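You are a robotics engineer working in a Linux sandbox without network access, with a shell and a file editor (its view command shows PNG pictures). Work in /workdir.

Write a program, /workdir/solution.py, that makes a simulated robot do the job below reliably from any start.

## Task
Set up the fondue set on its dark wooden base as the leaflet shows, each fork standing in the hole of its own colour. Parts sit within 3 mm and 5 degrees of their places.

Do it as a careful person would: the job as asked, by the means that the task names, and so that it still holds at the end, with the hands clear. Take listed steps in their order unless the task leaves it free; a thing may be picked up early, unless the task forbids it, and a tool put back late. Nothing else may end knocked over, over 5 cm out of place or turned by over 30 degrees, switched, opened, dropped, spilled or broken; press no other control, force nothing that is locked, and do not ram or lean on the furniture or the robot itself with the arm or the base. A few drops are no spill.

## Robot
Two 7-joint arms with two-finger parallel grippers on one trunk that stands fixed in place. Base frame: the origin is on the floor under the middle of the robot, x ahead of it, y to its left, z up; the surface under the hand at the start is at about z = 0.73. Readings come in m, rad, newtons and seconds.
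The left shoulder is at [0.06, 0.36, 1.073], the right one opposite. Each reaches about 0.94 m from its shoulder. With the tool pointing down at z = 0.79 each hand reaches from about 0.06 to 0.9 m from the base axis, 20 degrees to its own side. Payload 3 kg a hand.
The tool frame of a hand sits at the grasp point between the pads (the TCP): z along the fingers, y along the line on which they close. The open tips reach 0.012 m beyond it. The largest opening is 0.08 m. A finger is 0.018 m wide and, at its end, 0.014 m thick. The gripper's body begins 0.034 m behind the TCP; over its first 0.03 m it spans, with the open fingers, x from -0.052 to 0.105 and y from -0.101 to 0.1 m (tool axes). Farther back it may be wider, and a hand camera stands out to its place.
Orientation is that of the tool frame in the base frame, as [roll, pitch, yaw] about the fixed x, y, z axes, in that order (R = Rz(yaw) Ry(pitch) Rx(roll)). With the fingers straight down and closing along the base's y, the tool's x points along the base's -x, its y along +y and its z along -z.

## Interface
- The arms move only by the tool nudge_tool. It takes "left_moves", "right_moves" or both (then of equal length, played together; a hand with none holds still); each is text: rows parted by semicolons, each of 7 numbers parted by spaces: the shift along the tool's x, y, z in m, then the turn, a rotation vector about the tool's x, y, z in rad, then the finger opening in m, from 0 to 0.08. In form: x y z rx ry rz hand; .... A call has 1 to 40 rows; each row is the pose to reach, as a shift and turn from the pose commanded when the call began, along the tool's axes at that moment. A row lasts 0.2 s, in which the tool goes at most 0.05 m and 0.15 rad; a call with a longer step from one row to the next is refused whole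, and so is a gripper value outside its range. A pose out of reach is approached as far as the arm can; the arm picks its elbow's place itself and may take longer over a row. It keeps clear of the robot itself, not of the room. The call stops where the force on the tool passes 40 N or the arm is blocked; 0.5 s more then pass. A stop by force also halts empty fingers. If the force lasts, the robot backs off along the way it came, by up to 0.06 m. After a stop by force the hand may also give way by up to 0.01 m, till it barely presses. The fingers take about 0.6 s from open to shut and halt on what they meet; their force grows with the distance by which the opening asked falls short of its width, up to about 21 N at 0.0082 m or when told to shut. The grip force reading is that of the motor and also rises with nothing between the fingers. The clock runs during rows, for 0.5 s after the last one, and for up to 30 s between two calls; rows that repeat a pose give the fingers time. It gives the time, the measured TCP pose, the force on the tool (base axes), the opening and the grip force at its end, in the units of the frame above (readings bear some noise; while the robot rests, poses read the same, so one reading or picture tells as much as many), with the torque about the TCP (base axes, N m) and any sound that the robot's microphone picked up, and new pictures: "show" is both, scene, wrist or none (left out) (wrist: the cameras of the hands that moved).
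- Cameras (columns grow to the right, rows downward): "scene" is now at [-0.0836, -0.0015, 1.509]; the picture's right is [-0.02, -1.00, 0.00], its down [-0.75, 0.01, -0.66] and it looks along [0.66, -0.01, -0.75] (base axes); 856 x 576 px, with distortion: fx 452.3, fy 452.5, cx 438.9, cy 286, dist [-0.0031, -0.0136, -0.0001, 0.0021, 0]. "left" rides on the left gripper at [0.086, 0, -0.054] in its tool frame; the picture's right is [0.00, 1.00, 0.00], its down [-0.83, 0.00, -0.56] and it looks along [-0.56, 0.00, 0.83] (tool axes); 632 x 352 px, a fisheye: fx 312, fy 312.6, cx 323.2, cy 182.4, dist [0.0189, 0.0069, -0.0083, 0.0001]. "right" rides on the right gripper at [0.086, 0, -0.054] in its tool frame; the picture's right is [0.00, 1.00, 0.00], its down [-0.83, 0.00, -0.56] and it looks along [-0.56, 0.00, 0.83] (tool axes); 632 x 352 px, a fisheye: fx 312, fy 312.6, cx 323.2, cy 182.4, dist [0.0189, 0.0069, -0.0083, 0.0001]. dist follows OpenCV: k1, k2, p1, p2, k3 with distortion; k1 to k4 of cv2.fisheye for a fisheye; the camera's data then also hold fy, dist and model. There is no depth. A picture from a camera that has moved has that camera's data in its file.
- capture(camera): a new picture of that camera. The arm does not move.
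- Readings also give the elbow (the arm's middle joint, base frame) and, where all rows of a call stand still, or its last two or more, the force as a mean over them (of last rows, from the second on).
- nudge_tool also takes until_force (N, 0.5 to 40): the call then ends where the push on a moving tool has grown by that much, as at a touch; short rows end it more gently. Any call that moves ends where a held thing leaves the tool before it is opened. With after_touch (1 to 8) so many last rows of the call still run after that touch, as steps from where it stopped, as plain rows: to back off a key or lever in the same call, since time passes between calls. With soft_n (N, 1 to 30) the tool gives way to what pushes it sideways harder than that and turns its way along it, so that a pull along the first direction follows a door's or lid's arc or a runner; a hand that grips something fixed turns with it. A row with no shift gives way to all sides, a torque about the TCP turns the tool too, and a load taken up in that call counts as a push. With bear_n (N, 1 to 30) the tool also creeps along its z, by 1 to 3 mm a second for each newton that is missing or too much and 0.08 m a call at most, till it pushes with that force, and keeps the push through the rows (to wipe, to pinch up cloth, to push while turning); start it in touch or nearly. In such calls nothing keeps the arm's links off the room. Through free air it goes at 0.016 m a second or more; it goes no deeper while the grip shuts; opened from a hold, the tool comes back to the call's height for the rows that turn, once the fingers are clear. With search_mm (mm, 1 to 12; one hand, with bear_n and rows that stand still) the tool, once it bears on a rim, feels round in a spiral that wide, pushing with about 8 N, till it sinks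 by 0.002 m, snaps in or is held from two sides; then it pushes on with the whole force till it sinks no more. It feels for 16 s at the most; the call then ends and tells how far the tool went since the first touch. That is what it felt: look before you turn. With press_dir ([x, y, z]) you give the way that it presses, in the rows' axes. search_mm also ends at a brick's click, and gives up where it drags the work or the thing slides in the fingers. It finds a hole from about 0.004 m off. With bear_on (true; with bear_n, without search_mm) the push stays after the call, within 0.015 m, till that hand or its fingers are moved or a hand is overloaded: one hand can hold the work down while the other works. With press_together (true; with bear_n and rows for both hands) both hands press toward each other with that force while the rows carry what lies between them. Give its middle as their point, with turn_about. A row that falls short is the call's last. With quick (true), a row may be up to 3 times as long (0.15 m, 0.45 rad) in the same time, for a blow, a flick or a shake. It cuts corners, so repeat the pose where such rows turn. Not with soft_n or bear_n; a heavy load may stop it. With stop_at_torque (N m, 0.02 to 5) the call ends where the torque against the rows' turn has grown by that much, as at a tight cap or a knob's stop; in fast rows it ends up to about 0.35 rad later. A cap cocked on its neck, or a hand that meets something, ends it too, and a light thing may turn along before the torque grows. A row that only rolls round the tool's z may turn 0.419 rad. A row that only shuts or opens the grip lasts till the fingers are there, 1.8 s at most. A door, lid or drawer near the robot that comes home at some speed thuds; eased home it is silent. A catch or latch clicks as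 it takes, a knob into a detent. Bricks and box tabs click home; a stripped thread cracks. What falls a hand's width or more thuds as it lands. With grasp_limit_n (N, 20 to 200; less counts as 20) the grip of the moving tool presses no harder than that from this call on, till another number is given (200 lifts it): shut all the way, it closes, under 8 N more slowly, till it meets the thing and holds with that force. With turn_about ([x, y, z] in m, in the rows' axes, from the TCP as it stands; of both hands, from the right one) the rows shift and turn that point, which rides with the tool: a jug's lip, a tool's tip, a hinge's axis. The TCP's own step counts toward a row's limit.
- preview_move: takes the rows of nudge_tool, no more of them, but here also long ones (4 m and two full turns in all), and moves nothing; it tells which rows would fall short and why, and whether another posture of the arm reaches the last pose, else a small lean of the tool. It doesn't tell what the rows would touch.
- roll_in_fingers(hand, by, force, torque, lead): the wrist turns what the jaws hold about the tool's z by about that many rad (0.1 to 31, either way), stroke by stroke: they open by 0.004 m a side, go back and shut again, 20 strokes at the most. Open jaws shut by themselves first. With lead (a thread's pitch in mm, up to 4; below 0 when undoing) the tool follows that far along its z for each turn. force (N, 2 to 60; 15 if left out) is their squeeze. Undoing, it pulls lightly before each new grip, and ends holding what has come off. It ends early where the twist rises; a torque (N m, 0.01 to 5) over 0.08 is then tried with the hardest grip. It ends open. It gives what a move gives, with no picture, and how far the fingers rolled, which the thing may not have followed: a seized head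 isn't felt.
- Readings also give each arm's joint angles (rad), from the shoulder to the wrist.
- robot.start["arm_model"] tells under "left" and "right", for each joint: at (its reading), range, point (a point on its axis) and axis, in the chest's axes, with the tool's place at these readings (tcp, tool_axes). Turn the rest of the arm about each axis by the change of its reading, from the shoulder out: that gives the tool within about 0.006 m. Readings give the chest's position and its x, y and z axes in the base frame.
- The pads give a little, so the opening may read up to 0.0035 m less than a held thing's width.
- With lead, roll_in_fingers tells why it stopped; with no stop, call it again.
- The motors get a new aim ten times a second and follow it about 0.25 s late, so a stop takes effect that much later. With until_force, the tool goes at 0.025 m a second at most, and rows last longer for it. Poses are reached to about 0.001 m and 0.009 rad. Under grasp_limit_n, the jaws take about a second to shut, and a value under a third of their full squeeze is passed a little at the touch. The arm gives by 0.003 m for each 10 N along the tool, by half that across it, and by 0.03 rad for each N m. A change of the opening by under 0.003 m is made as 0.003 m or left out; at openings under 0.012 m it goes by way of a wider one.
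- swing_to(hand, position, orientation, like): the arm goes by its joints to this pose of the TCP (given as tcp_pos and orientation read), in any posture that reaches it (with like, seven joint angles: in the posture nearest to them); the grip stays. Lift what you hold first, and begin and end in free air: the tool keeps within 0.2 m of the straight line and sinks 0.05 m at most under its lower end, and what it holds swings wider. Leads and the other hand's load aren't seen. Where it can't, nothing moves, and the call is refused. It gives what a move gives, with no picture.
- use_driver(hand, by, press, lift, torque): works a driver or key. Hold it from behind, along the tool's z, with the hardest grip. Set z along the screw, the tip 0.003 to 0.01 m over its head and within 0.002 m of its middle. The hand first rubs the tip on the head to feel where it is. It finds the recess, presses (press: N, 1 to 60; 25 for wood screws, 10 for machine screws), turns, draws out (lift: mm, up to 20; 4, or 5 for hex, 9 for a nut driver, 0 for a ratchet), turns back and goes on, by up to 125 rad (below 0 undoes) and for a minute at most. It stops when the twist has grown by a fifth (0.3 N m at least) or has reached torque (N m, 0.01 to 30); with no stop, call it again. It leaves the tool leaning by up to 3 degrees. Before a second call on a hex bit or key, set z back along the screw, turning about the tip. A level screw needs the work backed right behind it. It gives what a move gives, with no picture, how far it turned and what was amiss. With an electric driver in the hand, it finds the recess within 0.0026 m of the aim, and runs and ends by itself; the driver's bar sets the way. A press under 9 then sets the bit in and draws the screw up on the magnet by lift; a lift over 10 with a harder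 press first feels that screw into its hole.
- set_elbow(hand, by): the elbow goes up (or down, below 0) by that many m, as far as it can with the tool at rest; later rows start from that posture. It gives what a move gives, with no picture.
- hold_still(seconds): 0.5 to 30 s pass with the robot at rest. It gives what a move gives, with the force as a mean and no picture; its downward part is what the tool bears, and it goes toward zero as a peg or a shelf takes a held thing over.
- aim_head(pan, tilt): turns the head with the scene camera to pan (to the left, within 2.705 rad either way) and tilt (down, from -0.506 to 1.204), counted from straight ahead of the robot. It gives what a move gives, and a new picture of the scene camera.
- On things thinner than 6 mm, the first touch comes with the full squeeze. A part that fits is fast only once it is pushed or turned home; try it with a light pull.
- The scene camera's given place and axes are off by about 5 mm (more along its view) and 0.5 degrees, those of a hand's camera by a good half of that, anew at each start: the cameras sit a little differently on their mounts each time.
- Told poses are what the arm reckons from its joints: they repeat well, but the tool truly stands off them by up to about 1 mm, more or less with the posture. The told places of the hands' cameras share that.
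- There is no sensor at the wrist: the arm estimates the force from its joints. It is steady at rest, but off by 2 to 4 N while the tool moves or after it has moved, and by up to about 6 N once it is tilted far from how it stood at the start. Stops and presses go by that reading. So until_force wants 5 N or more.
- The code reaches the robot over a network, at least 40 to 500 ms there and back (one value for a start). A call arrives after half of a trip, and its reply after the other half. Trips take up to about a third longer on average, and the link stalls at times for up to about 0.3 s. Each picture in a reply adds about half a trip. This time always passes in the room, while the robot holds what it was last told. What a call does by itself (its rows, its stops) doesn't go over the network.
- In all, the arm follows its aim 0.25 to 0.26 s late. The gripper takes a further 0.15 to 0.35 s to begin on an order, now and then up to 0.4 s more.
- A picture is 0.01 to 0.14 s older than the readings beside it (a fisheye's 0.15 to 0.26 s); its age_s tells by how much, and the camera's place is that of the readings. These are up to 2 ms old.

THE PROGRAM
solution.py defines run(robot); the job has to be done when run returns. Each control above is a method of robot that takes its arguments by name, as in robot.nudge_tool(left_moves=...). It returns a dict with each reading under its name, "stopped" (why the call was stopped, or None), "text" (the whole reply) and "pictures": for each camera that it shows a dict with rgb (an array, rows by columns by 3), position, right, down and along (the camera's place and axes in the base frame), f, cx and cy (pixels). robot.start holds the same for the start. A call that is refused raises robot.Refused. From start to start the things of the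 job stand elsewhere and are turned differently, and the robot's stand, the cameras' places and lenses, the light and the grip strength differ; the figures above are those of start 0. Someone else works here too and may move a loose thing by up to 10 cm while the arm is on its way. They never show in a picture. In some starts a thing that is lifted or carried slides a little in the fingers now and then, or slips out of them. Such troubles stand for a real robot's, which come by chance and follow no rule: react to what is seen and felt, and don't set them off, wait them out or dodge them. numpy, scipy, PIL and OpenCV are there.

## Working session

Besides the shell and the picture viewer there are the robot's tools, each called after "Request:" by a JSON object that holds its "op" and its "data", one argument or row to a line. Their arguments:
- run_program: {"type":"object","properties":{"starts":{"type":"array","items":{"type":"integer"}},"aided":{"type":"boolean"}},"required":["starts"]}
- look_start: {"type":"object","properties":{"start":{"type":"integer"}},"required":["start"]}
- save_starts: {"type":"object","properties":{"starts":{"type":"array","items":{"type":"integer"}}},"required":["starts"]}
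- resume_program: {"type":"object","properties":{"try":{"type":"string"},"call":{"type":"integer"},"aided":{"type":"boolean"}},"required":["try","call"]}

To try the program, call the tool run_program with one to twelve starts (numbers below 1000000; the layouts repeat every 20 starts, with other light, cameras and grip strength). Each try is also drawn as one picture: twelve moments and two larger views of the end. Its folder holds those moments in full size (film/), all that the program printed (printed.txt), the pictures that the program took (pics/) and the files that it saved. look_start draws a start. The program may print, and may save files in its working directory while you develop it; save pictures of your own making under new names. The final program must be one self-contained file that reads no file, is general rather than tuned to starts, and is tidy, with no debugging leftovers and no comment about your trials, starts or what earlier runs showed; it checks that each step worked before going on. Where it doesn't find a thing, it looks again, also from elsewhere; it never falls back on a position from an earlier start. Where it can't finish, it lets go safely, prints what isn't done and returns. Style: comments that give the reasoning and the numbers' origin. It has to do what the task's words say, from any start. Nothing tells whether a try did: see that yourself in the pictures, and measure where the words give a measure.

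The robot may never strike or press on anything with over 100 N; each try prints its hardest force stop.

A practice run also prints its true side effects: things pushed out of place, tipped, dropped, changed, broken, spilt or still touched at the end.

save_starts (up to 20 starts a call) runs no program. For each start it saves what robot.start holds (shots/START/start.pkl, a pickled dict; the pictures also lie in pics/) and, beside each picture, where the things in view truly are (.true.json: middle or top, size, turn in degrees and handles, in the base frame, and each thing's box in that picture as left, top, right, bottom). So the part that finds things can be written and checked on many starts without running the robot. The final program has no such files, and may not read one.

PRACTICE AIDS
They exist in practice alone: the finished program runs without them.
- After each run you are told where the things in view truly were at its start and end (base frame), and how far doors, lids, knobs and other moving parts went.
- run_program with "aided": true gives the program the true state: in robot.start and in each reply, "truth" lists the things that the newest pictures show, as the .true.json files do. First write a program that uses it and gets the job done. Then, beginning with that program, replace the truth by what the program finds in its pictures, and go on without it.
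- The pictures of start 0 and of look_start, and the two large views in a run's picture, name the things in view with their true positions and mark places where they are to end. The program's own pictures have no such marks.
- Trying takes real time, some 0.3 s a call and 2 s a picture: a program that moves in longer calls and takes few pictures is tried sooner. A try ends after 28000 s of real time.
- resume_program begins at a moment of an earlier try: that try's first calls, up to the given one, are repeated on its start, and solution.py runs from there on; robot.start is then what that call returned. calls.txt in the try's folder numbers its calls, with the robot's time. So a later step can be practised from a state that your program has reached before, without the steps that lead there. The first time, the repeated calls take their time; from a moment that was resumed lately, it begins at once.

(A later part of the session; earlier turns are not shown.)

```bash
cd /workdir && cat src/20_space.py && cat src/30_kit.py
```

```text
# ---------------------------------------------------------------------------------------------
# The hands, and the room that they need
# ---------------------------------------------------------------------------------------------

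def fingers(opening):
    """Pad, slanted shank and root of both fingers, in the tool frame."""
    half = opening / 2
    left = [((-0.009, half, -0.012), (0.009, half + 0.014, 0.012)),
            ((-0.010, half + 0.002, -0.021), (0.010, half + 0.021, -0.012)),
            ((-0.010, half + 0.008, -0.034), (0.010, half + 0.027, -0.021))]
    return Solid(boxes=left + [((a[0], -b[1], a[2]), (b[0], -a[1], b[2])) for a, b in left])


def pad_outline(opening):
    """Edges of the black pads and of their white shanks, as the hand camera sees them. The sizes
    were fitted to pictures of many cameras, whose mounts' errors average out."""
    front, top, tip, seam, back = 0.00875, -0.00595, 0.009, 0.0092, 0.0141
    pieces = []
    for mirror in ((1, 1, 1), (1, -1, 1)):
        for a, b, outward, contrast, count in (
                ((front, seam, top + 0.002), (front, seam, tip - 0.002), Y, DARK_INSIDE, 14),
                ((0.007, seam - 0.001, top), (-0.007, seam - 0.001, top), Y, DARK_INSIDE, 10),
                ((front, 0.001, tip), (front, seam - 0.001, tip), Z, DARK_INSIDE, 8),
                ((front, seam + 0.001, tip), (front, back - 0.001, tip), Z, ANY, 3),
                ((front, 0.002, top), (front, seam - 0.001, top), -Z, ANY, 6),
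                ((front, back, top + 0.004), (front, back, tip - 0.002), Y, ANY, 10)):
            a, b = (np.add(p, opening / 2 * Y) * mirror for p in (a, b))
            pieces.append(line(a, b, outward * mirror, contrast, count))
    return Edges.join(pieces)


# The hand in its tool frame, measured in side views: the body; then the box on its back, the
# camera, its strut, and the arm's last link.
PALM = ((-0.024, -0.103, -0.112), (0.024, 0.103, -0.034))
HAND_SKIN = Solid([(0.046, 0.046, -0.20, -0.107)],
                  [PALM, ((-0.053, -0.018, -0.082), (-0.025, 0.018, -0.040)),
                   ((0.078, -0.017, -0.082), (0.112, 0.017, -0.046)),
                   ((0.024, -0.007, -0.098), (0.078, 0.007, -0.070))]).points(0.014)
# The hand camera's nominal place on the tool: it looks 34.2 degrees back toward the fingers.
CAMERA_MOUNT = Pose((0.086, 0, -0.054), rot(-0.5971 * Y) @ rot(np.pi / 2 * Z))

# The clearance that is ample, (sideways, below). The wrist's is large because the arm picks its
# elbow's place itself, which moves the wrist by a few cm.
AMPLE_FINGERS, AMPLE_HAND, AMPLE_WRIST = (0.0075, 0.003), (0.02, 0.012), (0.04, 0.04)
AMPLE_UNDER_WAY = (0.015, 0.015)


class HeightMap:
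    """How high the things on the table stand at each place. The hand always comes from above,
    so whatever is under a thing's top counts as solid."""

    CELL = 0.0025
    ORIGIN = np.array([0.0, -1.0])
    SHAPE = (520, 800)

    def __init__(self, heights):
        self.heights = np.array(np.broadcast_to(heights, self.SHAPE), np.float32)
        self.grown = {}

    @classmethod
    def places(cls, z):
        xy = np.moveaxis(np.indices(cls.SHAPE), 0, -1) * cls.CELL + cls.ORIGIN
        return np.dstack([xy, np.full(cls.SHAPE, z)])

    @classmethod
    def cells(cls, points):
        return tuple(np.clip(((points[..., i] - float(cls.ORIGIN[i])) / cls.CELL + 0.5)
                             .astype(np.int32), 0, cls.SHAPE[i] - 1) for i in range(2))

    def add(self, points):
        """Raises the map to these surface points, which lie closer together than its cells."""
        np.maximum.at(self.heights, self.cells(points), points[:, 2].astype(np.float32))
        self.grown = {}

    def within(self, margin):
        """The map of the greatest heights within `margin`."""
        radius = int(round(margin / self.CELL))
        if radius not in self.grown:
            disc = cv2.getStructuringElement(cv2.MORPH_ELLIPSE, (2 * radius + 1,) * 2)
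            self.grown[radius] = cv2.dilate(self.heights, disc)
        return self.grown[radius]

    def gap(self, points, margin=0.0):
        """How far each set of points (..., n, 3) stands above everything within `margin`."""
        return np.min(points[..., 2] - self.within(margin)[self.cells(points)], -1)

    def room(self, points, ample):
        """Clearance of each set of points as a share of `ample`: 1 at most, and below 0 where
        they are inside something."""
        cells, (sideways, below) = self.cells(points), ample
        gaps = {share: np.min(points[..., 2] - self.within(share * sideways)[cells], -1)
                for share in (0.33, 0.67, 1.0)}
        return np.max([np.minimum(share, gap / below) for share, gap in gaps.items()], 0)


# ---------------------------------------------------------------------------------------------
# The arms
# ---------------------------------------------------------------------------------------------

DOWN = np.diag([-1.0, 1.0, -1.0])
FULL_OPENING = 0.08
# Lengths from the arm model: TCP to the wrist's level, the wrist's sideways step, shoulder to
# elbow, elbow to wrist, and the angle by which the forearm's axis misses the elbow.
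WRIST_BACK, WRIST_STEP, UPPER_ARM, FOREARM, FOREARM_SKEW = 0.207, 0.088, 0.3266, 0.3928, 0.2116
LONGEST_REACH = 0.708           # 11 mm short of the stretched arm
WRIST_DOME = 0.056 * np.concatenate([ring_points(np.sin(t), -np.cos(t), count)
                                     for t, count in ((0, 1), (0.5, 6), (1.0, 10), (1.5, 12))])


def tool_turn(yaw, lean=0.0):
    """Fingers down, camera behind them when seen along `yaw`; lean tips them away from it."""
    return rot(yaw * Z) @ rot(-lean * Y) @ DOWN


class Posture:
    """Where wrist and forearm stand for tool poses (p, R), with the elbow up."""

    def __init__(self, arm, p, R):
        z = R[..., 2]
        hub = p - WRIST_BACK * z
        outward = unit((hub - arm.shoulder) * [1, 1, 0])
        forearm = unit(outward - 0.5 * Z)
        for _ in range(4):
            step = unit(forearm - np.sum(forearm * z, -1, keepdims=True) * z)
            wrist = hub - WRIST_STEP * step
            reach = np.linalg.norm(wrist - arm.shoulder, axis=-1, keepdims=True)
            ahead = (wrist - arm.shoulder) / reach
            up = unit(Z - ahead[..., 2:] * ahead)
            cosine = (FOREARM ** 2 + reach ** 2 - UPPER_ARM ** 2) / (2 * FOREARM * reach)
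            slope = np.arccos(np.clip(cosine, -1, 1)) + FOREARM_SKEW
            forearm = np.cos(slope) * ahead - np.sin(slope) * up
        self.wrist, self.forearm, self.reach = wrist, forearm, reach[..., 0]
        self.hinge = np.cross(z, step)
        bend = (np.arccos(np.clip(np.sum(forearm * z, -1), -1, 1))
                * np.sign(np.sum(step * outward, -1)))
        # The last joint reads 0 with the camera toward the wrist; the two arms are mirrored.
        roll = arm.mirror * np.arctan2(np.sum(step * R[..., 1], -1), -np.sum(step * R[..., 0], -1))
        middle, half_range = np.mean(arm.roll_range), np.ptp(arm.roll_range) / 2
        self.roll = middle + wrap(roll - middle)
        # 1 is comfortable and 0 the limit: of the arm's length, of folding it (0.26 m), of the
        # wrist coming straight (its two rolls then line up), and of the last joint's range.
        self.ease = np.minimum.reduce([
            (LONGEST_REACH - self.reach) / 0.03, (self.reach - 0.26) / 0.04,
            (bend - 0.25) / 0.2, (half_range - 0.25 - np.abs(self.roll - middle)) / 0.2,
            np.ones_like(self.reach)])

    def skin(self):
        """Points on the underside of the wrist and of the forearm's last 0.24 m."""
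        centres = [self.wrist + a * self.hinge - b * self.forearm
                   for a, b in itertools.product((-0.045, 0, 0.045), (0, 0.06, 0.12, 0.18, 0.24))]
        points = np.stack(centres, -2)[..., None, :] + WRIST_DOME
        return points.reshape(*self.reach.shape, len(centres) * len(WRIST_DOME), 3).astype(np.float32)


class Arm:
    """One arm with its hand camera. Rows count from the pose last commanded, so that pose (aim)
    is kept beside the measured one (pose)."""

    def __init__(self, robot, side):
        self.robot, self.side = robot, side
        self.mirror = -1 if side == "left" else 1
        start = robot.start
        model = start["arm_model"][side]
        self.shoulder = np.add(start["chest position"], model["point"][0])
        self.roll_range = model["range"][6]
        self.take_readings(start)
        self.aim = self.pose
        self.opening = FULL_OPENING
        self.mount_error = Pose()

    def take_readings(self, reply):
        self.reply = reply
        angles = reply[self.side + "_orientation"]
        self.pose = Pose(reply[self.side + "_tcp_pos"],
                         Rotation.from_euler("xyz", angles).as_matrix())
        self.force = np.array(reply[self.side + "_contact_force"], float)
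        self.width = reply[self.side + "_gripper_width"]

    def run(self, poses, opening=None, show=False, **options):
        """Plays these poses as rows. Gives why it ended early, or None."""
        self.opening = self.opening if opening is None else float(np.clip(opening, 0, FULL_OPENING))
        poses = list(poses)
        while poses:
            steps = [self.aim.inv() @ pose for pose in poses[:40]]
            turns = [rotvec(step.R) for step in steps]
            # A rotation vector flips at half a turn, so a call ends well before that.
            count = next((i for i, t in enumerate(turns) if np.linalg.norm(t) > 2.6), len(turns))
            rows = [" ".join(f"{v:.6f}" for v in (*step.p, *turn, self.opening))
                    for step, turn in zip(steps[:count], turns)]
            if show and count == len(poses):
                options["show"] = "wrist"
            reply = self.robot.nudge_tool(**{self.side + "_moves": ";".join(rows)}, **options)
            self.take_readings(reply)
            self.aim, poses = poses[count - 1], poses[count:]
            trouble = reply["stopped"] or ("out of reach" if "out of reach" in reply["text"] else None)
            if trouble or "bear_n" in options:
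                self.aim = self.pose
                return trouble
        return None

    def glide(self, goal, stride=0.02, rest=2, **options):
        """A straight move at `stride` m a row. The arm follows 0.25 s late and a picture is as
        much older again, so `rest` rows that stand still come before one."""
        angle = np.linalg.norm(rotvec(self.aim.R.T @ goal.R))
        count = int(max(np.linalg.norm(goal.p - self.aim.p) / stride,
                        angle / min(0.12, 8 * stride))) + 1
        rows = [self.aim.toward(goal, (i + 1) / count) for i in range(count)]
        return self.run(rows + [goal] * rest, **options)

    def set_opening(self, opening, **options):
        return self.run([self.aim] * 4, opening, **options)

    def view(self):
        """The hand camera's picture, from the last reply if it came with one."""
        picture = self.reply.get("pictures", {}).get(self.side)
        if picture is None:
            picture = self.robot.capture(camera=self.side)["pictures"][self.side]
        view = View(picture)
        view.tool = view.pose @ CAMERA_MOUNT.inv()
        view.pose = view.pose @ self.mount_error
        view.screens = [(view.tool, fingers(self.width)), (view.tool, Solid(boxes=[PALM]))]
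        return view

    def calibrate(self):
        """Finds how the camera sits on its mount from where it sees the open fingers, whose
        place is known. Tells how much of their outline agreed."""
        self.mount_error = Pose()
        view, pads = self.view(), pad_outline(self.width)
        view.pose, view.screens = CAMERA_MOUNT, []
        # The mount is off by some 3 mm and 0.25 degrees, and more along the line of sight.
        guess = Guess(Pose(), [0.003, 0.003, 0.004, 0.004, 0.004, 0.004], CAMERA_MOUNT)
        fit = search([view], lambda eye: pads, guess)
        self.mount_error = CAMERA_MOUNT.inv() @ fit.pose.inv() @ CAMERA_MOUNT
        return fit.support

    def score(self, heights, p, R, opening):
        """How well the arm can stand at many tool poses: the least of its ease and of the
        clearances of fingers, hand and wrist, each 1 where ample."""
        score = Posture(self, p, R).ease
        for skin, ample in ((fingers(opening).points(0.007), AMPLE_FINGERS),
                            (HAND_SKIN, AMPLE_HAND), (None, AMPLE_WRIST)):
            ok = score > 0
            points = Posture(self, p[ok], R[ok]).skin() if skin is None else carried(skin, p[ok], R[ok])
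            score[ok] = np.minimum(score[ok], heights.room(points, ample))
        return score


# ---------------------------------------------------------------------------------------------
# The kit. Sizes were measured in close views and by touch. Each part's frame has its origin in
# the middle of its underside and z along its axis; the base's x runs along its length.
# ---------------------------------------------------------------------------------------------

DECK, BLOCK_TOP, BOARD_THICKNESS = 0.020, 0.045, 0.009
FORK_HOLES = np.array([[x, y, BLOCK_TOP] for x in (-0.127, 0.127) for y in (0.05, 0.0, -0.05)])
LEG_HOLES = np.array([0.059 * heading(a) + DECK * Z for a in np.radians([90, 210, 330])])
PAINT_RADIUS, FORK_HOLE_RADIUS, LEG_HOLE_RADIUS, RECESS_RADIUS = 0.013, 0.006, 0.0041, 0.029
FINE = 0.002                    # spacing of the points that fill the height map

# The base lies in a nest of battens on the parts board, which also bears the racks and rails.
BOARD = ((-0.42, -0.093, -BOARD_THICKNESS), (0.42, 0.217, 0.0))
BLOCKS = (((-0.145, -0.075, 0), (-0.109, 0.075, BLOCK_TOP)),
          ((0.109, -0.075, 0), (0.145, 0.075, BLOCK_TOP)))
FORK_RACK = ((0.167, 0.139, 0), (0.413, 0.165, 0.030))
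LEG_RACK = ((-0.158, 0.149, 0), (-0.032, 0.175, 0.011))
FIXTURES = Solid(boxes=[
    BOARD, *BLOCKS, FORK_RACK, LEG_RACK, ((-0.145, -0.075, 0), (0.145, 0.075, DECK)),
    ((-0.155, -0.085, 0), (0.155, 0.085, 0.006)),
    ((-0.369, -0.088, 0), (-0.361, 0.052, 0.008)), ((-0.299, -0.088, 0), (-0.291, 0.052, 0.008))])
FIXTURE_SURFACE = FIXTURES.points(FINE)
FORK_SLOTS = np.array([[0.185 + 0.042 * i, 0.152, 0.0] for i in range(6)])
LEG_SLOTS = np.array([[-0.05 - 0.045 * i, 0.162, 0.003] for i in range(3)])

BASE_MARKS = Edges.join(
    [circle(PAINT_RADIUS, BLOCK_TOP, BRIGHT_INSIDE, 24, hole) for hole in FORK_HOLES]
    + [circle(FORK_HOLE_RADIUS, BLOCK_TOP, DARK_INSIDE, 16, hole) for hole in FORK_HOLES]
    + [circle(LEG_HOLE_RADIUS, DECK, DARK_INSIDE, 16, hole) for hole in LEG_HOLES])


def base_marks(eye):
    """The paint rings and holes, which give the base's pose finely from close by."""
    return BASE_MARKS


def base_outline(eye):
    """What shows of the base and its board from afar; it tells their two ends apart."""
    return Edges.join([BASE_MARKS, box_outline(*BOARD, eye, ANY, 0.02)]
                      + [box_outline(*block, eye, DARK_INSIDE, 0.01) for block in BLOCKS])


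# The leaflet is a sheet that leans back on two ribs and a foot plate; y points to its reader.
LEAFLET_HALF, LEAFLET_DEPTH, LEAFLET_HEIGHT, LEAFLET_RIDGE = 0.21, 0.0965, 0.265, 0.026
LEAFLET = Solid(boxes=[
    ((-LEAFLET_HALF, np.interp(z, (0, LEAFLET_HEIGHT), (-LEAFLET_DEPTH, LEAFLET_RIDGE - 0.004)), z),
     (LEAFLET_HALF, np.interp(z, (0, LEAFLET_HEIGHT), (LEAFLET_DEPTH, LEAFLET_RIDGE)),
      z + LEAFLET_HEIGHT / 20)) for z in np.arange(20) * LEAFLET_HEIGHT / 20])
LEAFLET_SURFACE = LEAFLET.points(FINE)


def leaflet_outline(eye):
    """The sheet's top and sides, and its foot (from the front) or the plate's (from behind)."""
    top, front, back = (np.array([0, y, z]) for y, z in (
        (LEAFLET_RIDGE, LEAFLET_HEIGHT), (LEAFLET_DEPTH, 0), (-LEAFLET_DEPTH, 0.002)))
    side, from_behind = LEAFLET_HALF * X, eye[1] < 0
    foot = back if from_behind else front
    pieces = [line(top - side, top + side, Z, ANY, 40), line(foot - side, foot + side, -Z, ANY, 40)]
    for end in (side, -side):
        pieces.append(line(top + end, front + end, end, ANY, 20))
        pieces.append(line(back + end, front + end, end, ANY, 12 * from_behind))
    return Edges.join(pieces)


# Against the wood, brass has less blue for its green, and the red enamel less green for its red.
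GOLD_INSIDE, RED_INSIDE = unit([0, -0.6, 1]), unit([-0.5, 1, 0.3])


class Kind(Solid):
    """A sort of part: its shape, its look and how it is held."""

    shape = ()                  # tubes, and boxes if any
    circles = ()                # (radius, height) of those that show from afar
    patch = ()                  # (radius, height) of circles on which its colour is read
    period = 0.0                # the turn after which it looks and fits the same; 0 if round
    grip_radius = 0.0           # where the TCP stands: 0 on the axis, else astride a wall
    grip_height = 0.0
    grip_width = 0.0
    opening = FULL_OPENING
    most_lean = np.radians(45)
    over_flange = False         # whether the finger tips stand just above a part of it
    sink = 0.0                  # how far it goes into what holds it

    def __init__(self):
        super().__init__(*self.shape)
        self.name = type(self).__name__.lower()
        self.surface, self.skin = self.points(FINE), self.points(0.008)
        self.height, self.radius = self.surface[:, 2].max(), self.tubes[:, 1].max()
        self.patch_points = np.concatenate([ring_points(r, z, 24) for r, z in self.patch])

    def edges(self, eye):
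        raise NotImplementedError

    def outline(self, eye):
        """The part's edges that it doesn't hide itself, for a camera at `eye`."""
        edges = Edges.join(self.edges(eye))
        return edges.only(~self.hides(edges.points, eye))

    def grips(self):
        """Tool poses in the part's frame; turned about the part's axis they give all others."""
        grips = []
        for lean in np.radians(np.arange(-45, 46, 7.5)):
            # A leaning finger's corner reaches lower than its tip.
            rise = (0.009 * abs(np.sin(lean)) + 0.012 * (np.cos(lean) - 1)) * self.over_flange
            grips += [Pose((0, y, self.grip_height + rise), tool_turn(0, lean))
                      for y in {self.grip_radius, -self.grip_radius}
                      if abs(lean) < self.most_lean + 1e-6]
        return grips

    def can_grip(self, p, R):
        return np.ones(p.shape[:-1], bool)


class Cup(Kind):
    shape = ([(0.025, 0.028, 0.0, 0.036), (0.0, 0.025, 0.0, 0.003)],)
    circles = ((0.025, 0.036), (0.028, 0.036))
    patch = ((0.008, 0.0355), (0.016, 0.0355))
    grip_height, grip_width, opening, sink = 0.030, 0.056, 0.076, 0.012

    def edges(self, eye):
        # The polished wall mirrors the wood around it; only the bright lip stands out.
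        return [circle(0.025, 0.0356, DARK_INSIDE, 64), circle(0.028, 0.0352, BRIGHT_INSIDE, 64)]


class Crown(Kind):
    shape = ([(0.0, 0.024, 0.0, 0.006), (0.0, 0.029, 0.006, 0.010), (0.0105, 0.0145, 0.010, 0.024)],)
    circles = ((0.029, 0.009), (0.0105, 0.024))
    patch = ((0.017, 0.010), (0.026, 0.010))
    period = np.pi / 6
    grip_height, grip_width, opening, sink = 0.0245, 0.029, 0.052, 0.006
    most_lean, over_flange = np.radians(30), True
    DOTS = Edges.join([circle(0.0023, 0.010, DARK_INSIDE, 8, 0.022 * heading(a))
                       for a in np.radians(np.arange(0, 360, 30))])

    def edges(self, eye):
        return [rim(0.029, 0.0097, 1, 1, eye, GOLD_INSIDE), rim(0.029, 0.0063, 1, -1, eye, GOLD_INSIDE),
                circle(0.0105, 0.024, DARK_INSIDE, 32), self.DOTS]


class Leg(Kind):
    shape = ([(0.0, 0.00375, 0.0, 0.087), (0.0, 0.0073, 0.008, 0.079)],)
    patch = ((0.0073, 0.03), (0.0073, 0.055))
    grip_height, grip_width, opening, sink = 0.069, 0.0146, 0.030, 0.008

    def edges(self, eye):
        return [flanks(0.0073, 0.010, 0.077, eye, DARK_INSIDE, 24),
                rim(0.0073, 0.008, 1, -1, eye, DARK_INSIDE, count=32),
                rim(0.0073, 0.079, 1, 1, eye, DARK_INSIDE, ANY, count=32)]


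class Ring(Kind):
    shape = ([(0.047, 0.071, 0.0, 0.009)],)
    circles = ((0.071, 0.006), (0.047, 0.006))
    patch = ((0.052, 0.009), (0.066, 0.009))
    period = 2 * np.pi / 3
    grip_radius, grip_height, grip_width, opening, sink = 0.059, 0.009, 0.0245, 0.044, 0.008
    most_lean = np.radians(22.5)
    HOLES = Edges.join([circle(0.0045, 0.009, ANY, 20, hole) for hole in LEG_HOLES])

    def edges(self, eye):
        return [rim(r, z, wall, face, eye, DARK_INSIDE, count=72)
                for r, wall in ((0.071, 1), (0.047, -1))
                for z, face in ((0.009, 1), (0.0, -1))] + [self.HOLES]

    def can_grip(self, p, R):
        """Between the holes, so that the pins come up clear of the fingers."""
        return np.linalg.norm(p[..., None, :2] - LEG_HOLES[:, :2], axis=-1).min(-1) > 0.02


class Pot(Kind):
    shape = ([(0.0715, 0.075, 0.005, 0.079), (0.0, 0.0715, 0.0, 0.009)],
             [((-0.019, 0.074, 0.050), (0.019, 0.092, 0.060)),
              ((-0.019, -0.092, 0.050), (0.019, -0.074, 0.060))])
    circles = ((0.0715, 0.079), (0.075, 0.079))
    patch = ((0.0733, 0.079),)
    period = np.pi
    grip_radius, grip_height, grip_width, opening, sink = 0.0733, 0.068, 0.005, 0.030, 0.005
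    most_lean = np.radians(22.5)

    def edges(self, eye):
        # The glossy wall mirrors the wood, so only the lip and the handles are used.
        return [circle(0.0715, 0.0785, -RED_INSIDE, 120), rim(0.075, 0.0785, 1, 1, eye, RED_INSIDE),
                Edges.join([box_outline(*box, eye, RED_INSIDE, 0.002) for box in self.boxes])]

    def can_grip(self, p, R):
        """Beside the handles."""
        return np.abs(p[..., 0]) > 0.034


class Collar(Kind):
    shape = ([(0.040, 0.070, 0.0, 0.005), (0.040, 0.076, 0.005, 0.008), (0.040, 0.043, 0.008, 0.024)],)
    circles = ((0.076, 0.007), (0.040, 0.024))
    patch = ((0.055, 0.008), (0.069, 0.008))
    grip_radius, grip_height, grip_width, opening, sink = 0.0415, 0.0225, 0.0035, 0.026, 0.005
    most_lean, over_flange = np.radians(22.5), True

    def edges(self, eye):
        return [rim(0.076, 0.008, 1, 1, eye, count=96), rim(0.076, 0.005, 1, -1, eye, count=96),
                rim(0.043, 0.024, 1, 1, eye, crease=ANY), circle(0.040, 0.024)]


class Fork(Kind):
    shape = ([(0.0, 0.0055, 0.0, 0.088), (0.0, 0.0021, 0.088, 0.165)],
             [((-0.004, -0.001, 0.165), (0.004, 0.001, 0.194))])
    patch = ((0.0055, 0.05), (0.0055, 0.075))
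    period = np.pi
    grip_height, grip_width, opening, sink = 0.177, 0.008, 0.022, 0.030

    def edges(self, eye):
        tines = [flanks(0.001, 0.174, 0.192, eye - x * X, count=6).placed(Pose(x * X))
                 for x in (-0.003, 0.003)]
        return [flanks(0.0055, 0.003, 0.085, eye, count=24), rim(0.0055, 0.0, 1, -1, eye, count=24),
                rim(0.0055, 0.088, 1, 1, eye, count=24), flanks(0.0021, 0.1, 0.16, eye, count=14),
                Edges.join(tines)]

    def can_grip(self, p, R):
        """Across both tines, which keeps it from turning."""
        return np.abs(R[..., 0, 1]) > 0.999


CUP, CROWN, LEG, RING, POT, COLLAR, FORK = Cup(), Crown(), Leg(), Ring(), Pot(), Collar(), Fork()
```

```bash
cd /workdir && cat dev/lib.py && cat dev/aided1.py
```

```text
import pickle,sys,glob,json,time
from PIL import Image,ImageDraw
for f in sorted(glob.glob('/workdir/src/*.py')): exec(compile(open(f).read(),f,'exec'))
np.set_printoptions(suppress=True,linewidth=200)
def mm(v,n=1): return np.round(np.asarray(v)*1e3,n)
def matched(v,outline,pose,reach=2):
    e,n,_=edges_in_sight(v,outline,pose); P=v.project(pose(e.points)); f,w=match_edges(v,P,n,e.contrast,reach); return e,P,n,f,w
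def overlay(v,items,size=600,pad=12,box=None):
    M=[matched(v,o,p) for o,p in items]; U=np.concatenate([m[1] for m in M]) if M else []
    if box is None:
        lo,hi=(U.min(0)-pad,U.max(0)+pad) if len(U) else (np.zeros(2),np.array(v.rgb.shape[1::-1])); c=(lo+hi)/2; h=(hi-lo).max()/2; box=[int(c[0]-h),int(c[1]-h),int(c[0]-h)+int(2*h),int(c[1]-h)+int(2*h)]
    k=size/(box[2]-box[0]); im=Image.fromarray(v.rgb.astype(np.uint8)).crop(box).resize((size,int(k*(box[3]-box[1]))),Image.BICUBIC); D=ImageDraw.Draw(im)
    r=1.3 if k>1.5 else .6
    for e,P,n,f,w in M:
        for u,o in zip(P,(w>0.3)&(np.abs(np.sum((f-P)*n,1))<1)): x,y=(u+.5-box[:2])*k; D.ellipse((x-r,y-r,x+r,y+r),fill=(0,255,0) if o else (255,0,255))
    return im.rotate(180) if v.fisheye else im
def sheet(ims,cols,out='/tmp/a.png',tags=None):
    w=max(i.width for i in ims);h=max(i.height for i in ims); W=Image.new('RGB',(w*cols,h*-(-len(ims)//cols)))
    for k,i in enumerate(ims):
        if tags: ImageDraw.Draw(i).text((3,3),str(tags[k]),fill=(255,255,0))
        W.paste(i,((k%cols)*w,(k//cols)*h))
    W.save(out)
class FakeRobot:
    def __init__(s,start): s.start=start
def start_of(n): return pickle.load(open(f'/workdir/shots/{n}/start.pkl','rb'))
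def truth_of(n):
    T=[]
    for c in ['scene','left','right']:
        for t in json.load(open(f'/workdir/shots/{n}/pics/000_{c}.true.json'))['things']:
            if not any(u['name']==t['name'] and u['centre']==t['centre'] for u in T): T.append(t)
    return T
NAMES={'burner cup':CUP,'burner crown':CROWN,'stand leg':LEG,'pot ring':RING,'cheese pot':POT,'splash collar':COLLAR,'fondue fork':FORK}
def piece_fit(obs,kind,fixed=()):
    """obs: (view,pose). Joint fit of a radial and axial offset per outline piece, poses free."""
    rows=[];n=len(kind.edges(Z)); J=[];r=[];W=[];cnt=np.zeros(n)
    for oi,(v,pose) in enumerate(obs):
        eye=pose.inv()(v.pose.p)
        for pi,pc in enumerate(kind.edges(eye)):
            pc=pc.only(~kind.hides(pc.points,eye)); e,P,nn,f,w=matched(v,lambda _:pc,pose,3)
            if not len(P): continue
            d=np.sum((f-P)*nn,1); j=np.zeros((len(P),2*n+6*len(obs))); s=lambda q:np.sum((v.project(q)-P)*nn,1)/1e-5
            j[:,2*pi]=s(pose(e.points+1e-5*unit(e.outward*[1,1,0]))); j[:,2*pi+1]=s(pose(e.points+1e-5*Z))
            for a in range(6): j[:,2*n+6*oi+a]=s(pose.stepped(1e-5*np.eye(6)[a])(e.points))
            J.append(j);r.append(d);W.append(w);cnt[pi]+=len(d); rows+= [pi]*len(d)
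    J=np.concatenate(J);r=np.concatenate(r);W=np.concatenate(W);rows=np.array(rows); x=np.zeros(J.shape[1])
    sg=np.r_[np.full(2*n,.002),np.tile([.003,.003,.003,.05,.05,.05],len(obs))]; sg[list(fixed)]=1e-6
    for sc in (2,1.5,1,.7,.5,.5):
        w=W/(1+((r-J@x)/sc)**2)**2; x=np.linalg.solve(J.T@(w[:,None]*J)+np.diag(sg**-2.),J.T@(w*r))
    for pi in range(n): m=rows==pi; print('   piece',pi,'out %+.2f z %+.2f'%tuple(x[2*pi:2*pi+2]*1e3),'n',m.sum(),'sup %.2f'%np.mean(W[m]*(np.abs(r-J@x)[m]<1)),'mad %.2f'%np.median(np.abs(r-J@x)[m]))
import pickle
class Part:
    def __init__(s,kind,pose): s.kind,s.pose=kind,pose
TURNS=np.radians(np.arange(0,360,7.5))
class Job:
    def __init__(s,robot):
        s.robot=robot; s.arms=[Arm(robot,'left'),Arm(robot,'right')]; s.log=[]
        T=robot.start['truth']
        b=[t for t in T if t['name']=='pot ring'][0]; yaw=np.radians(b['yaw'])
        s.base=upright([*b['centre'][:2],0.739],yaw)@Pose([0.33,0.018,0])
        s.leaflet=s.base@upright([-0.2,0.327,-0.009],np.pi)
        K={'burner cup':CUP,'burner crown':CROWN,'stand leg':LEG,'pot ring':RING,'cheese pot':POT,'splash collar':COLLAR,'fondue fork':FORK}
        s.parts=[]
        for t in T:
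            if t['name'] in K:
                k=K[t['name']]; R=rot(np.radians(t['yaw'])*Z)
                if t['tilt']>3: R=rot(s.base.R[:,0]*np.radians(t['tilt'])*(-1 if s.base.inv()(t['centre'])[1]>0.1 else 1))@R
                s.parts.append(Part(k,Pose(np.array(t['centre'])-R[:,2]*k.height/2,R)))
    def heights(s,skip=None):
        H=HeightMap(0.73); H.add(s.base(FIXTURES))
        g=box_top((-0.21,-0.097),(0.21,0.096,0)); g[:,2]=np.interp(g[:,1],[-0.097,0.02,0.026,0.096],[0.01,0.265,0.265,0.0]); H.add(s.leaflet(g))
        for p in s.parts:
            if p is not skip: H.add(p.pose(p.kind.surface))
        return H
    def scores(s,arm,kind,pose,H,opening):
        G=[upright((0,0,0),a)@g for g in kind.grips() for a in TURNS]
        T=[pose@g for g in G]; p=np.array([t.p for t in T]); R=np.array([t.R for t in T])
        sc=Posture(arm,p,R).ease; ok=sc>0
        sc[ok]=np.minimum(sc[ok],arm.room(H,p[ok],R[ok],opening))
        sc[[not kind.can_grip_at(g) for g in G]]=-9
        return sc.reshape(-1,len(TURNS)),G
    def plan(s,part,seat):
        H=s.heights(part); k=part.kind; best=None; n=len(TURNS)
        for arm in s.arms:
            a,G=s.scores(arm,k,part.pose,H,k.opening); b,_=s.scores(arm,k,seat,H,k.grip_width+0.01)
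            i,j=np.meshgrid(np.arange(n),np.arange(n),indexing='ij')
            allowed=np.abs(wrap(TURNS[j]-TURNS[i],k.period))<1e-3 if k.period else np.ones((n,n),bool)
            for gi,g in enumerate(k.grips()):
                lean=np.arccos(-g.axis[2])
                ya=np.array([np.abs(Posture(arm,(part.pose@x).p,(part.pose@x).R).roll) for x in G[gi*n:gi*n+n]]); yb=np.array([np.abs(Posture(arm,(seat@x).p,(seat@x).R).roll) for x in G[gi*n:gi*n+n]])
                m=np.minimum(a[gi][i],b[gi][j]); v=m+0.15*(a[gi][i]+b[gi][j])-0.5*lean-0.03*(ya[i]+yb[j]); v[~allowed]=-99
                u=np.unravel_index(np.argmax(v),v.shape)
                if best is None or v[u]>best[0]: best=(v[u],a[gi][u[0]],b[gi][u[1]],arm,G[gi*n+u[0]],seat@upright((0,0,0),TURNS[u[1]]-TURNS[u[0]]),lean)
        print(k.name,'plan %.2f %.2f'%best[1:3],best[3].side,'lean %.0f'%np.degrees(best[6]))
        return best[3:6]
    def path(s,arm,A,B,top):
        def split(T):
            sw=swing(-Z,T.axis); L=sw.T@T.R@DOWN; return rotvec(sw),np.arctan2(L[1,0],L[0,0])
        (sa,ya),(sb,yb)=split(A),split(B)
        ra,rb=Posture(arm,A.p,A.R).roll,Posture(arm,B.p,B.R).roll
        bear=lambda T:np.arctan2(*(T.p-arm.shoulder)[1::-1])
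        exp=-arm.mirror*(rb-ra)+bear(B)-bear(A); yb=ya+exp+wrap(yb-ya-exp)
        a=np.array([*A.p[:2],max(top,A.p[2])]); b=np.array([*B.p[:2],max(top,B.p[2])])
        out=[Pose(p,A.R) for p in np.linspace(A.p,a,int((a[2]-A.p[2])/0.025)+2)[1:]]
        n=int(max(np.linalg.norm(b-a)/0.03,(abs(yb-ya)+np.linalg.norm(sb-sa))/0.12))+1
        for t in np.arange(1,n+1)/n: out.append(Pose(a+t*(b-a),rot(sa+t*(sb-sa))@rot((ya+t*(yb-ya))*Z)@DOWN))
        return out+[Pose(p,B.R) for p in np.linspace(b,B.p,int((b[2]-B.p[2])/0.025)+2)[1:]]
    def travel(s,arm,goal,held=None,grip=None,**kw):
        H=s.heights(held); best=None
        for top in np.arange(min(arm.aim.p[2],goal.p[2]),1.25,0.02):
            P=s.path(arm,arm.aim,goal,top); p=np.array([t.p for t in P]); R=np.array([t.R for t in P])
            r=arm.room(H,p,R,arm.opening)
            if held: r=np.minimum(r,H.room(carried(grip.inv()(held.kind.skin),p,R),0.015,0.01))
            need=min(r[0],r[-1],1)
            if best is None or r.min()>best[0]+1e-3: best=(r.min(),P,top)
            if r.min()>=need-0.01: break
        t=arm.run(best[1]+[goal]*2,**kw)
        if t or best[0]<0.5: print('travel',best[0],best[2],t)
    def shot(s,arm,tag):
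        v=arm.view(); r=arm.reply
        s.log.append((tag,arm.side,{k:x for k,x in r.items() if k!='pictures'},r['pictures'][arm.side],arm.aim.p,arm.aim.R))
        pickle.dump(s.log,open('log.pkl','wb'))
    def say(s,arm,tag,part=None):
        r=arm.reply; e=arm.aim.inv()@arm.pose
        print('  ',tag,'z %.4f'%arm.pose.p[2],'err',np.round((arm.pose.p-arm.aim.p)*1e3,1),np.round(rotvec(e.R)*1e3),'F',arm.force,'T',r[arm.side+'_torque'],'w',arm.width,r[arm.side+'_grasp_force'],r['stopped'] or '',[l for l in r['text'].split('\n') if 'sound' in l or 'hear' in l or 'micro' in l] or '')
    def move(s,part,seat):
        k=part.kind; arm,G,seat=s.plan(part,seat)
        for o in s.arms:
            if o is not arm:
                park=Pose([0.42,0.55*np.sign(o.shoulder[1]),1.12],tool_turn(0))
                if np.linalg.norm(o.aim.p-park.p)>0.02: s.travel(o,park)
        pick=part.pose@G
        s.travel(arm,pick.shifted(part.pose.axis*0.07),show='wrist'); s.shot(arm,k.name+' pre')
        arm.set_opening(k.opening)
        arm.glide(pick.shifted(part.pose.axis*0.02),0.015); arm.glide(pick,0.005,rest=1,until_force=8)
        arm.run([arm.aim]*5,0.0,show='wrist'); s.say(arm,'grip'); s.shot(arm,k.name+' grip')
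        arm.glide(pick.shifted(Z*(0.05)),0.01,rest=3,show='wrist'); s.say(arm,'lift'); s.shot(arm,k.name+' lift')
        place=seat@G
        s.travel(arm,place.shifted(Z*(k.sink+0.012)),part,G,show='wrist'); s.say(arm,'hover'); s.shot(arm,k.name+' hover')
        arm.glide(place.shifted(Z*(k.sink+0.003)),0.005)
        t=arm.glide(place.shifted(-0.008*Z),0.0015,until_force=6,show='wrist'); s.say(arm,'down %.1f'%((arm.pose.p[2]-place.p[2])*1e3)); s.shot(arm,k.name+' down')
        if arm.pose.p[2]-place.p[2]>k.sink*0.6:
            arm.run([arm.aim]*5,bear_n=10,search_mm=4,press_dir=list(arm.aim.R.T@-Z)); s.say(arm,'search %.1f'%((arm.pose.p[2]-place.p[2])*1e3)); print([l for l in arm.reply['text'].split('\n') if not l.startswith(('left_','right_','chest','head','clock'))])
        arm.set_opening(min(k.grip_width+0.014,0.08)); part.pose=seat
        arm.glide(arm.aim.shifted(0.06*Z),0.015,rest=2,show='wrist'); s.shot(arm,k.name+' after')
        arm.set_opening(0.08 if k is not FORK else 0.03)
        print('   truth',[(t['centre'],t['yaw'],t['tilt']) for t in arm.reply['truth'] if k.name in t['name'] and np.linalg.norm(np.array(t['centre'][:2])-seat.p[:2])<0.03 and 'ring' not in t['name'].replace(k.name,'')],np.round(seat.p+Z*k.height/2,4))
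def run(robot):
    J=Job(robot); of=lambda k:[p for p in J.parts if p.kind is k]
    S=lambda p,yaw=0:J.base@upright(p,yaw)
    J.move(of(CUP)[0],S([0,0,0.008])); J.move(of(CROWN)[0],S([0,0,0.038]))
    for p,h in zip(of(LEG),LEG_HOLES[::-1]): J.move(p,S([*h[:2],0.012]))
    J.move(of(RING)[0],S([0,0,0.091])); J.move(of(POT)[0],S([0,0,0.095])); J.move(of(COLLAR)[0],S([0,0,0.169]))
    F=sorted(of(FORK),key=lambda p:J.base.inv()(p.pose.p)[0])
    for f,h in ((4,2),(1,1),(0,5)): J.move(F[f],S([*FORK_HOLES[h,:2],0.015]))
```

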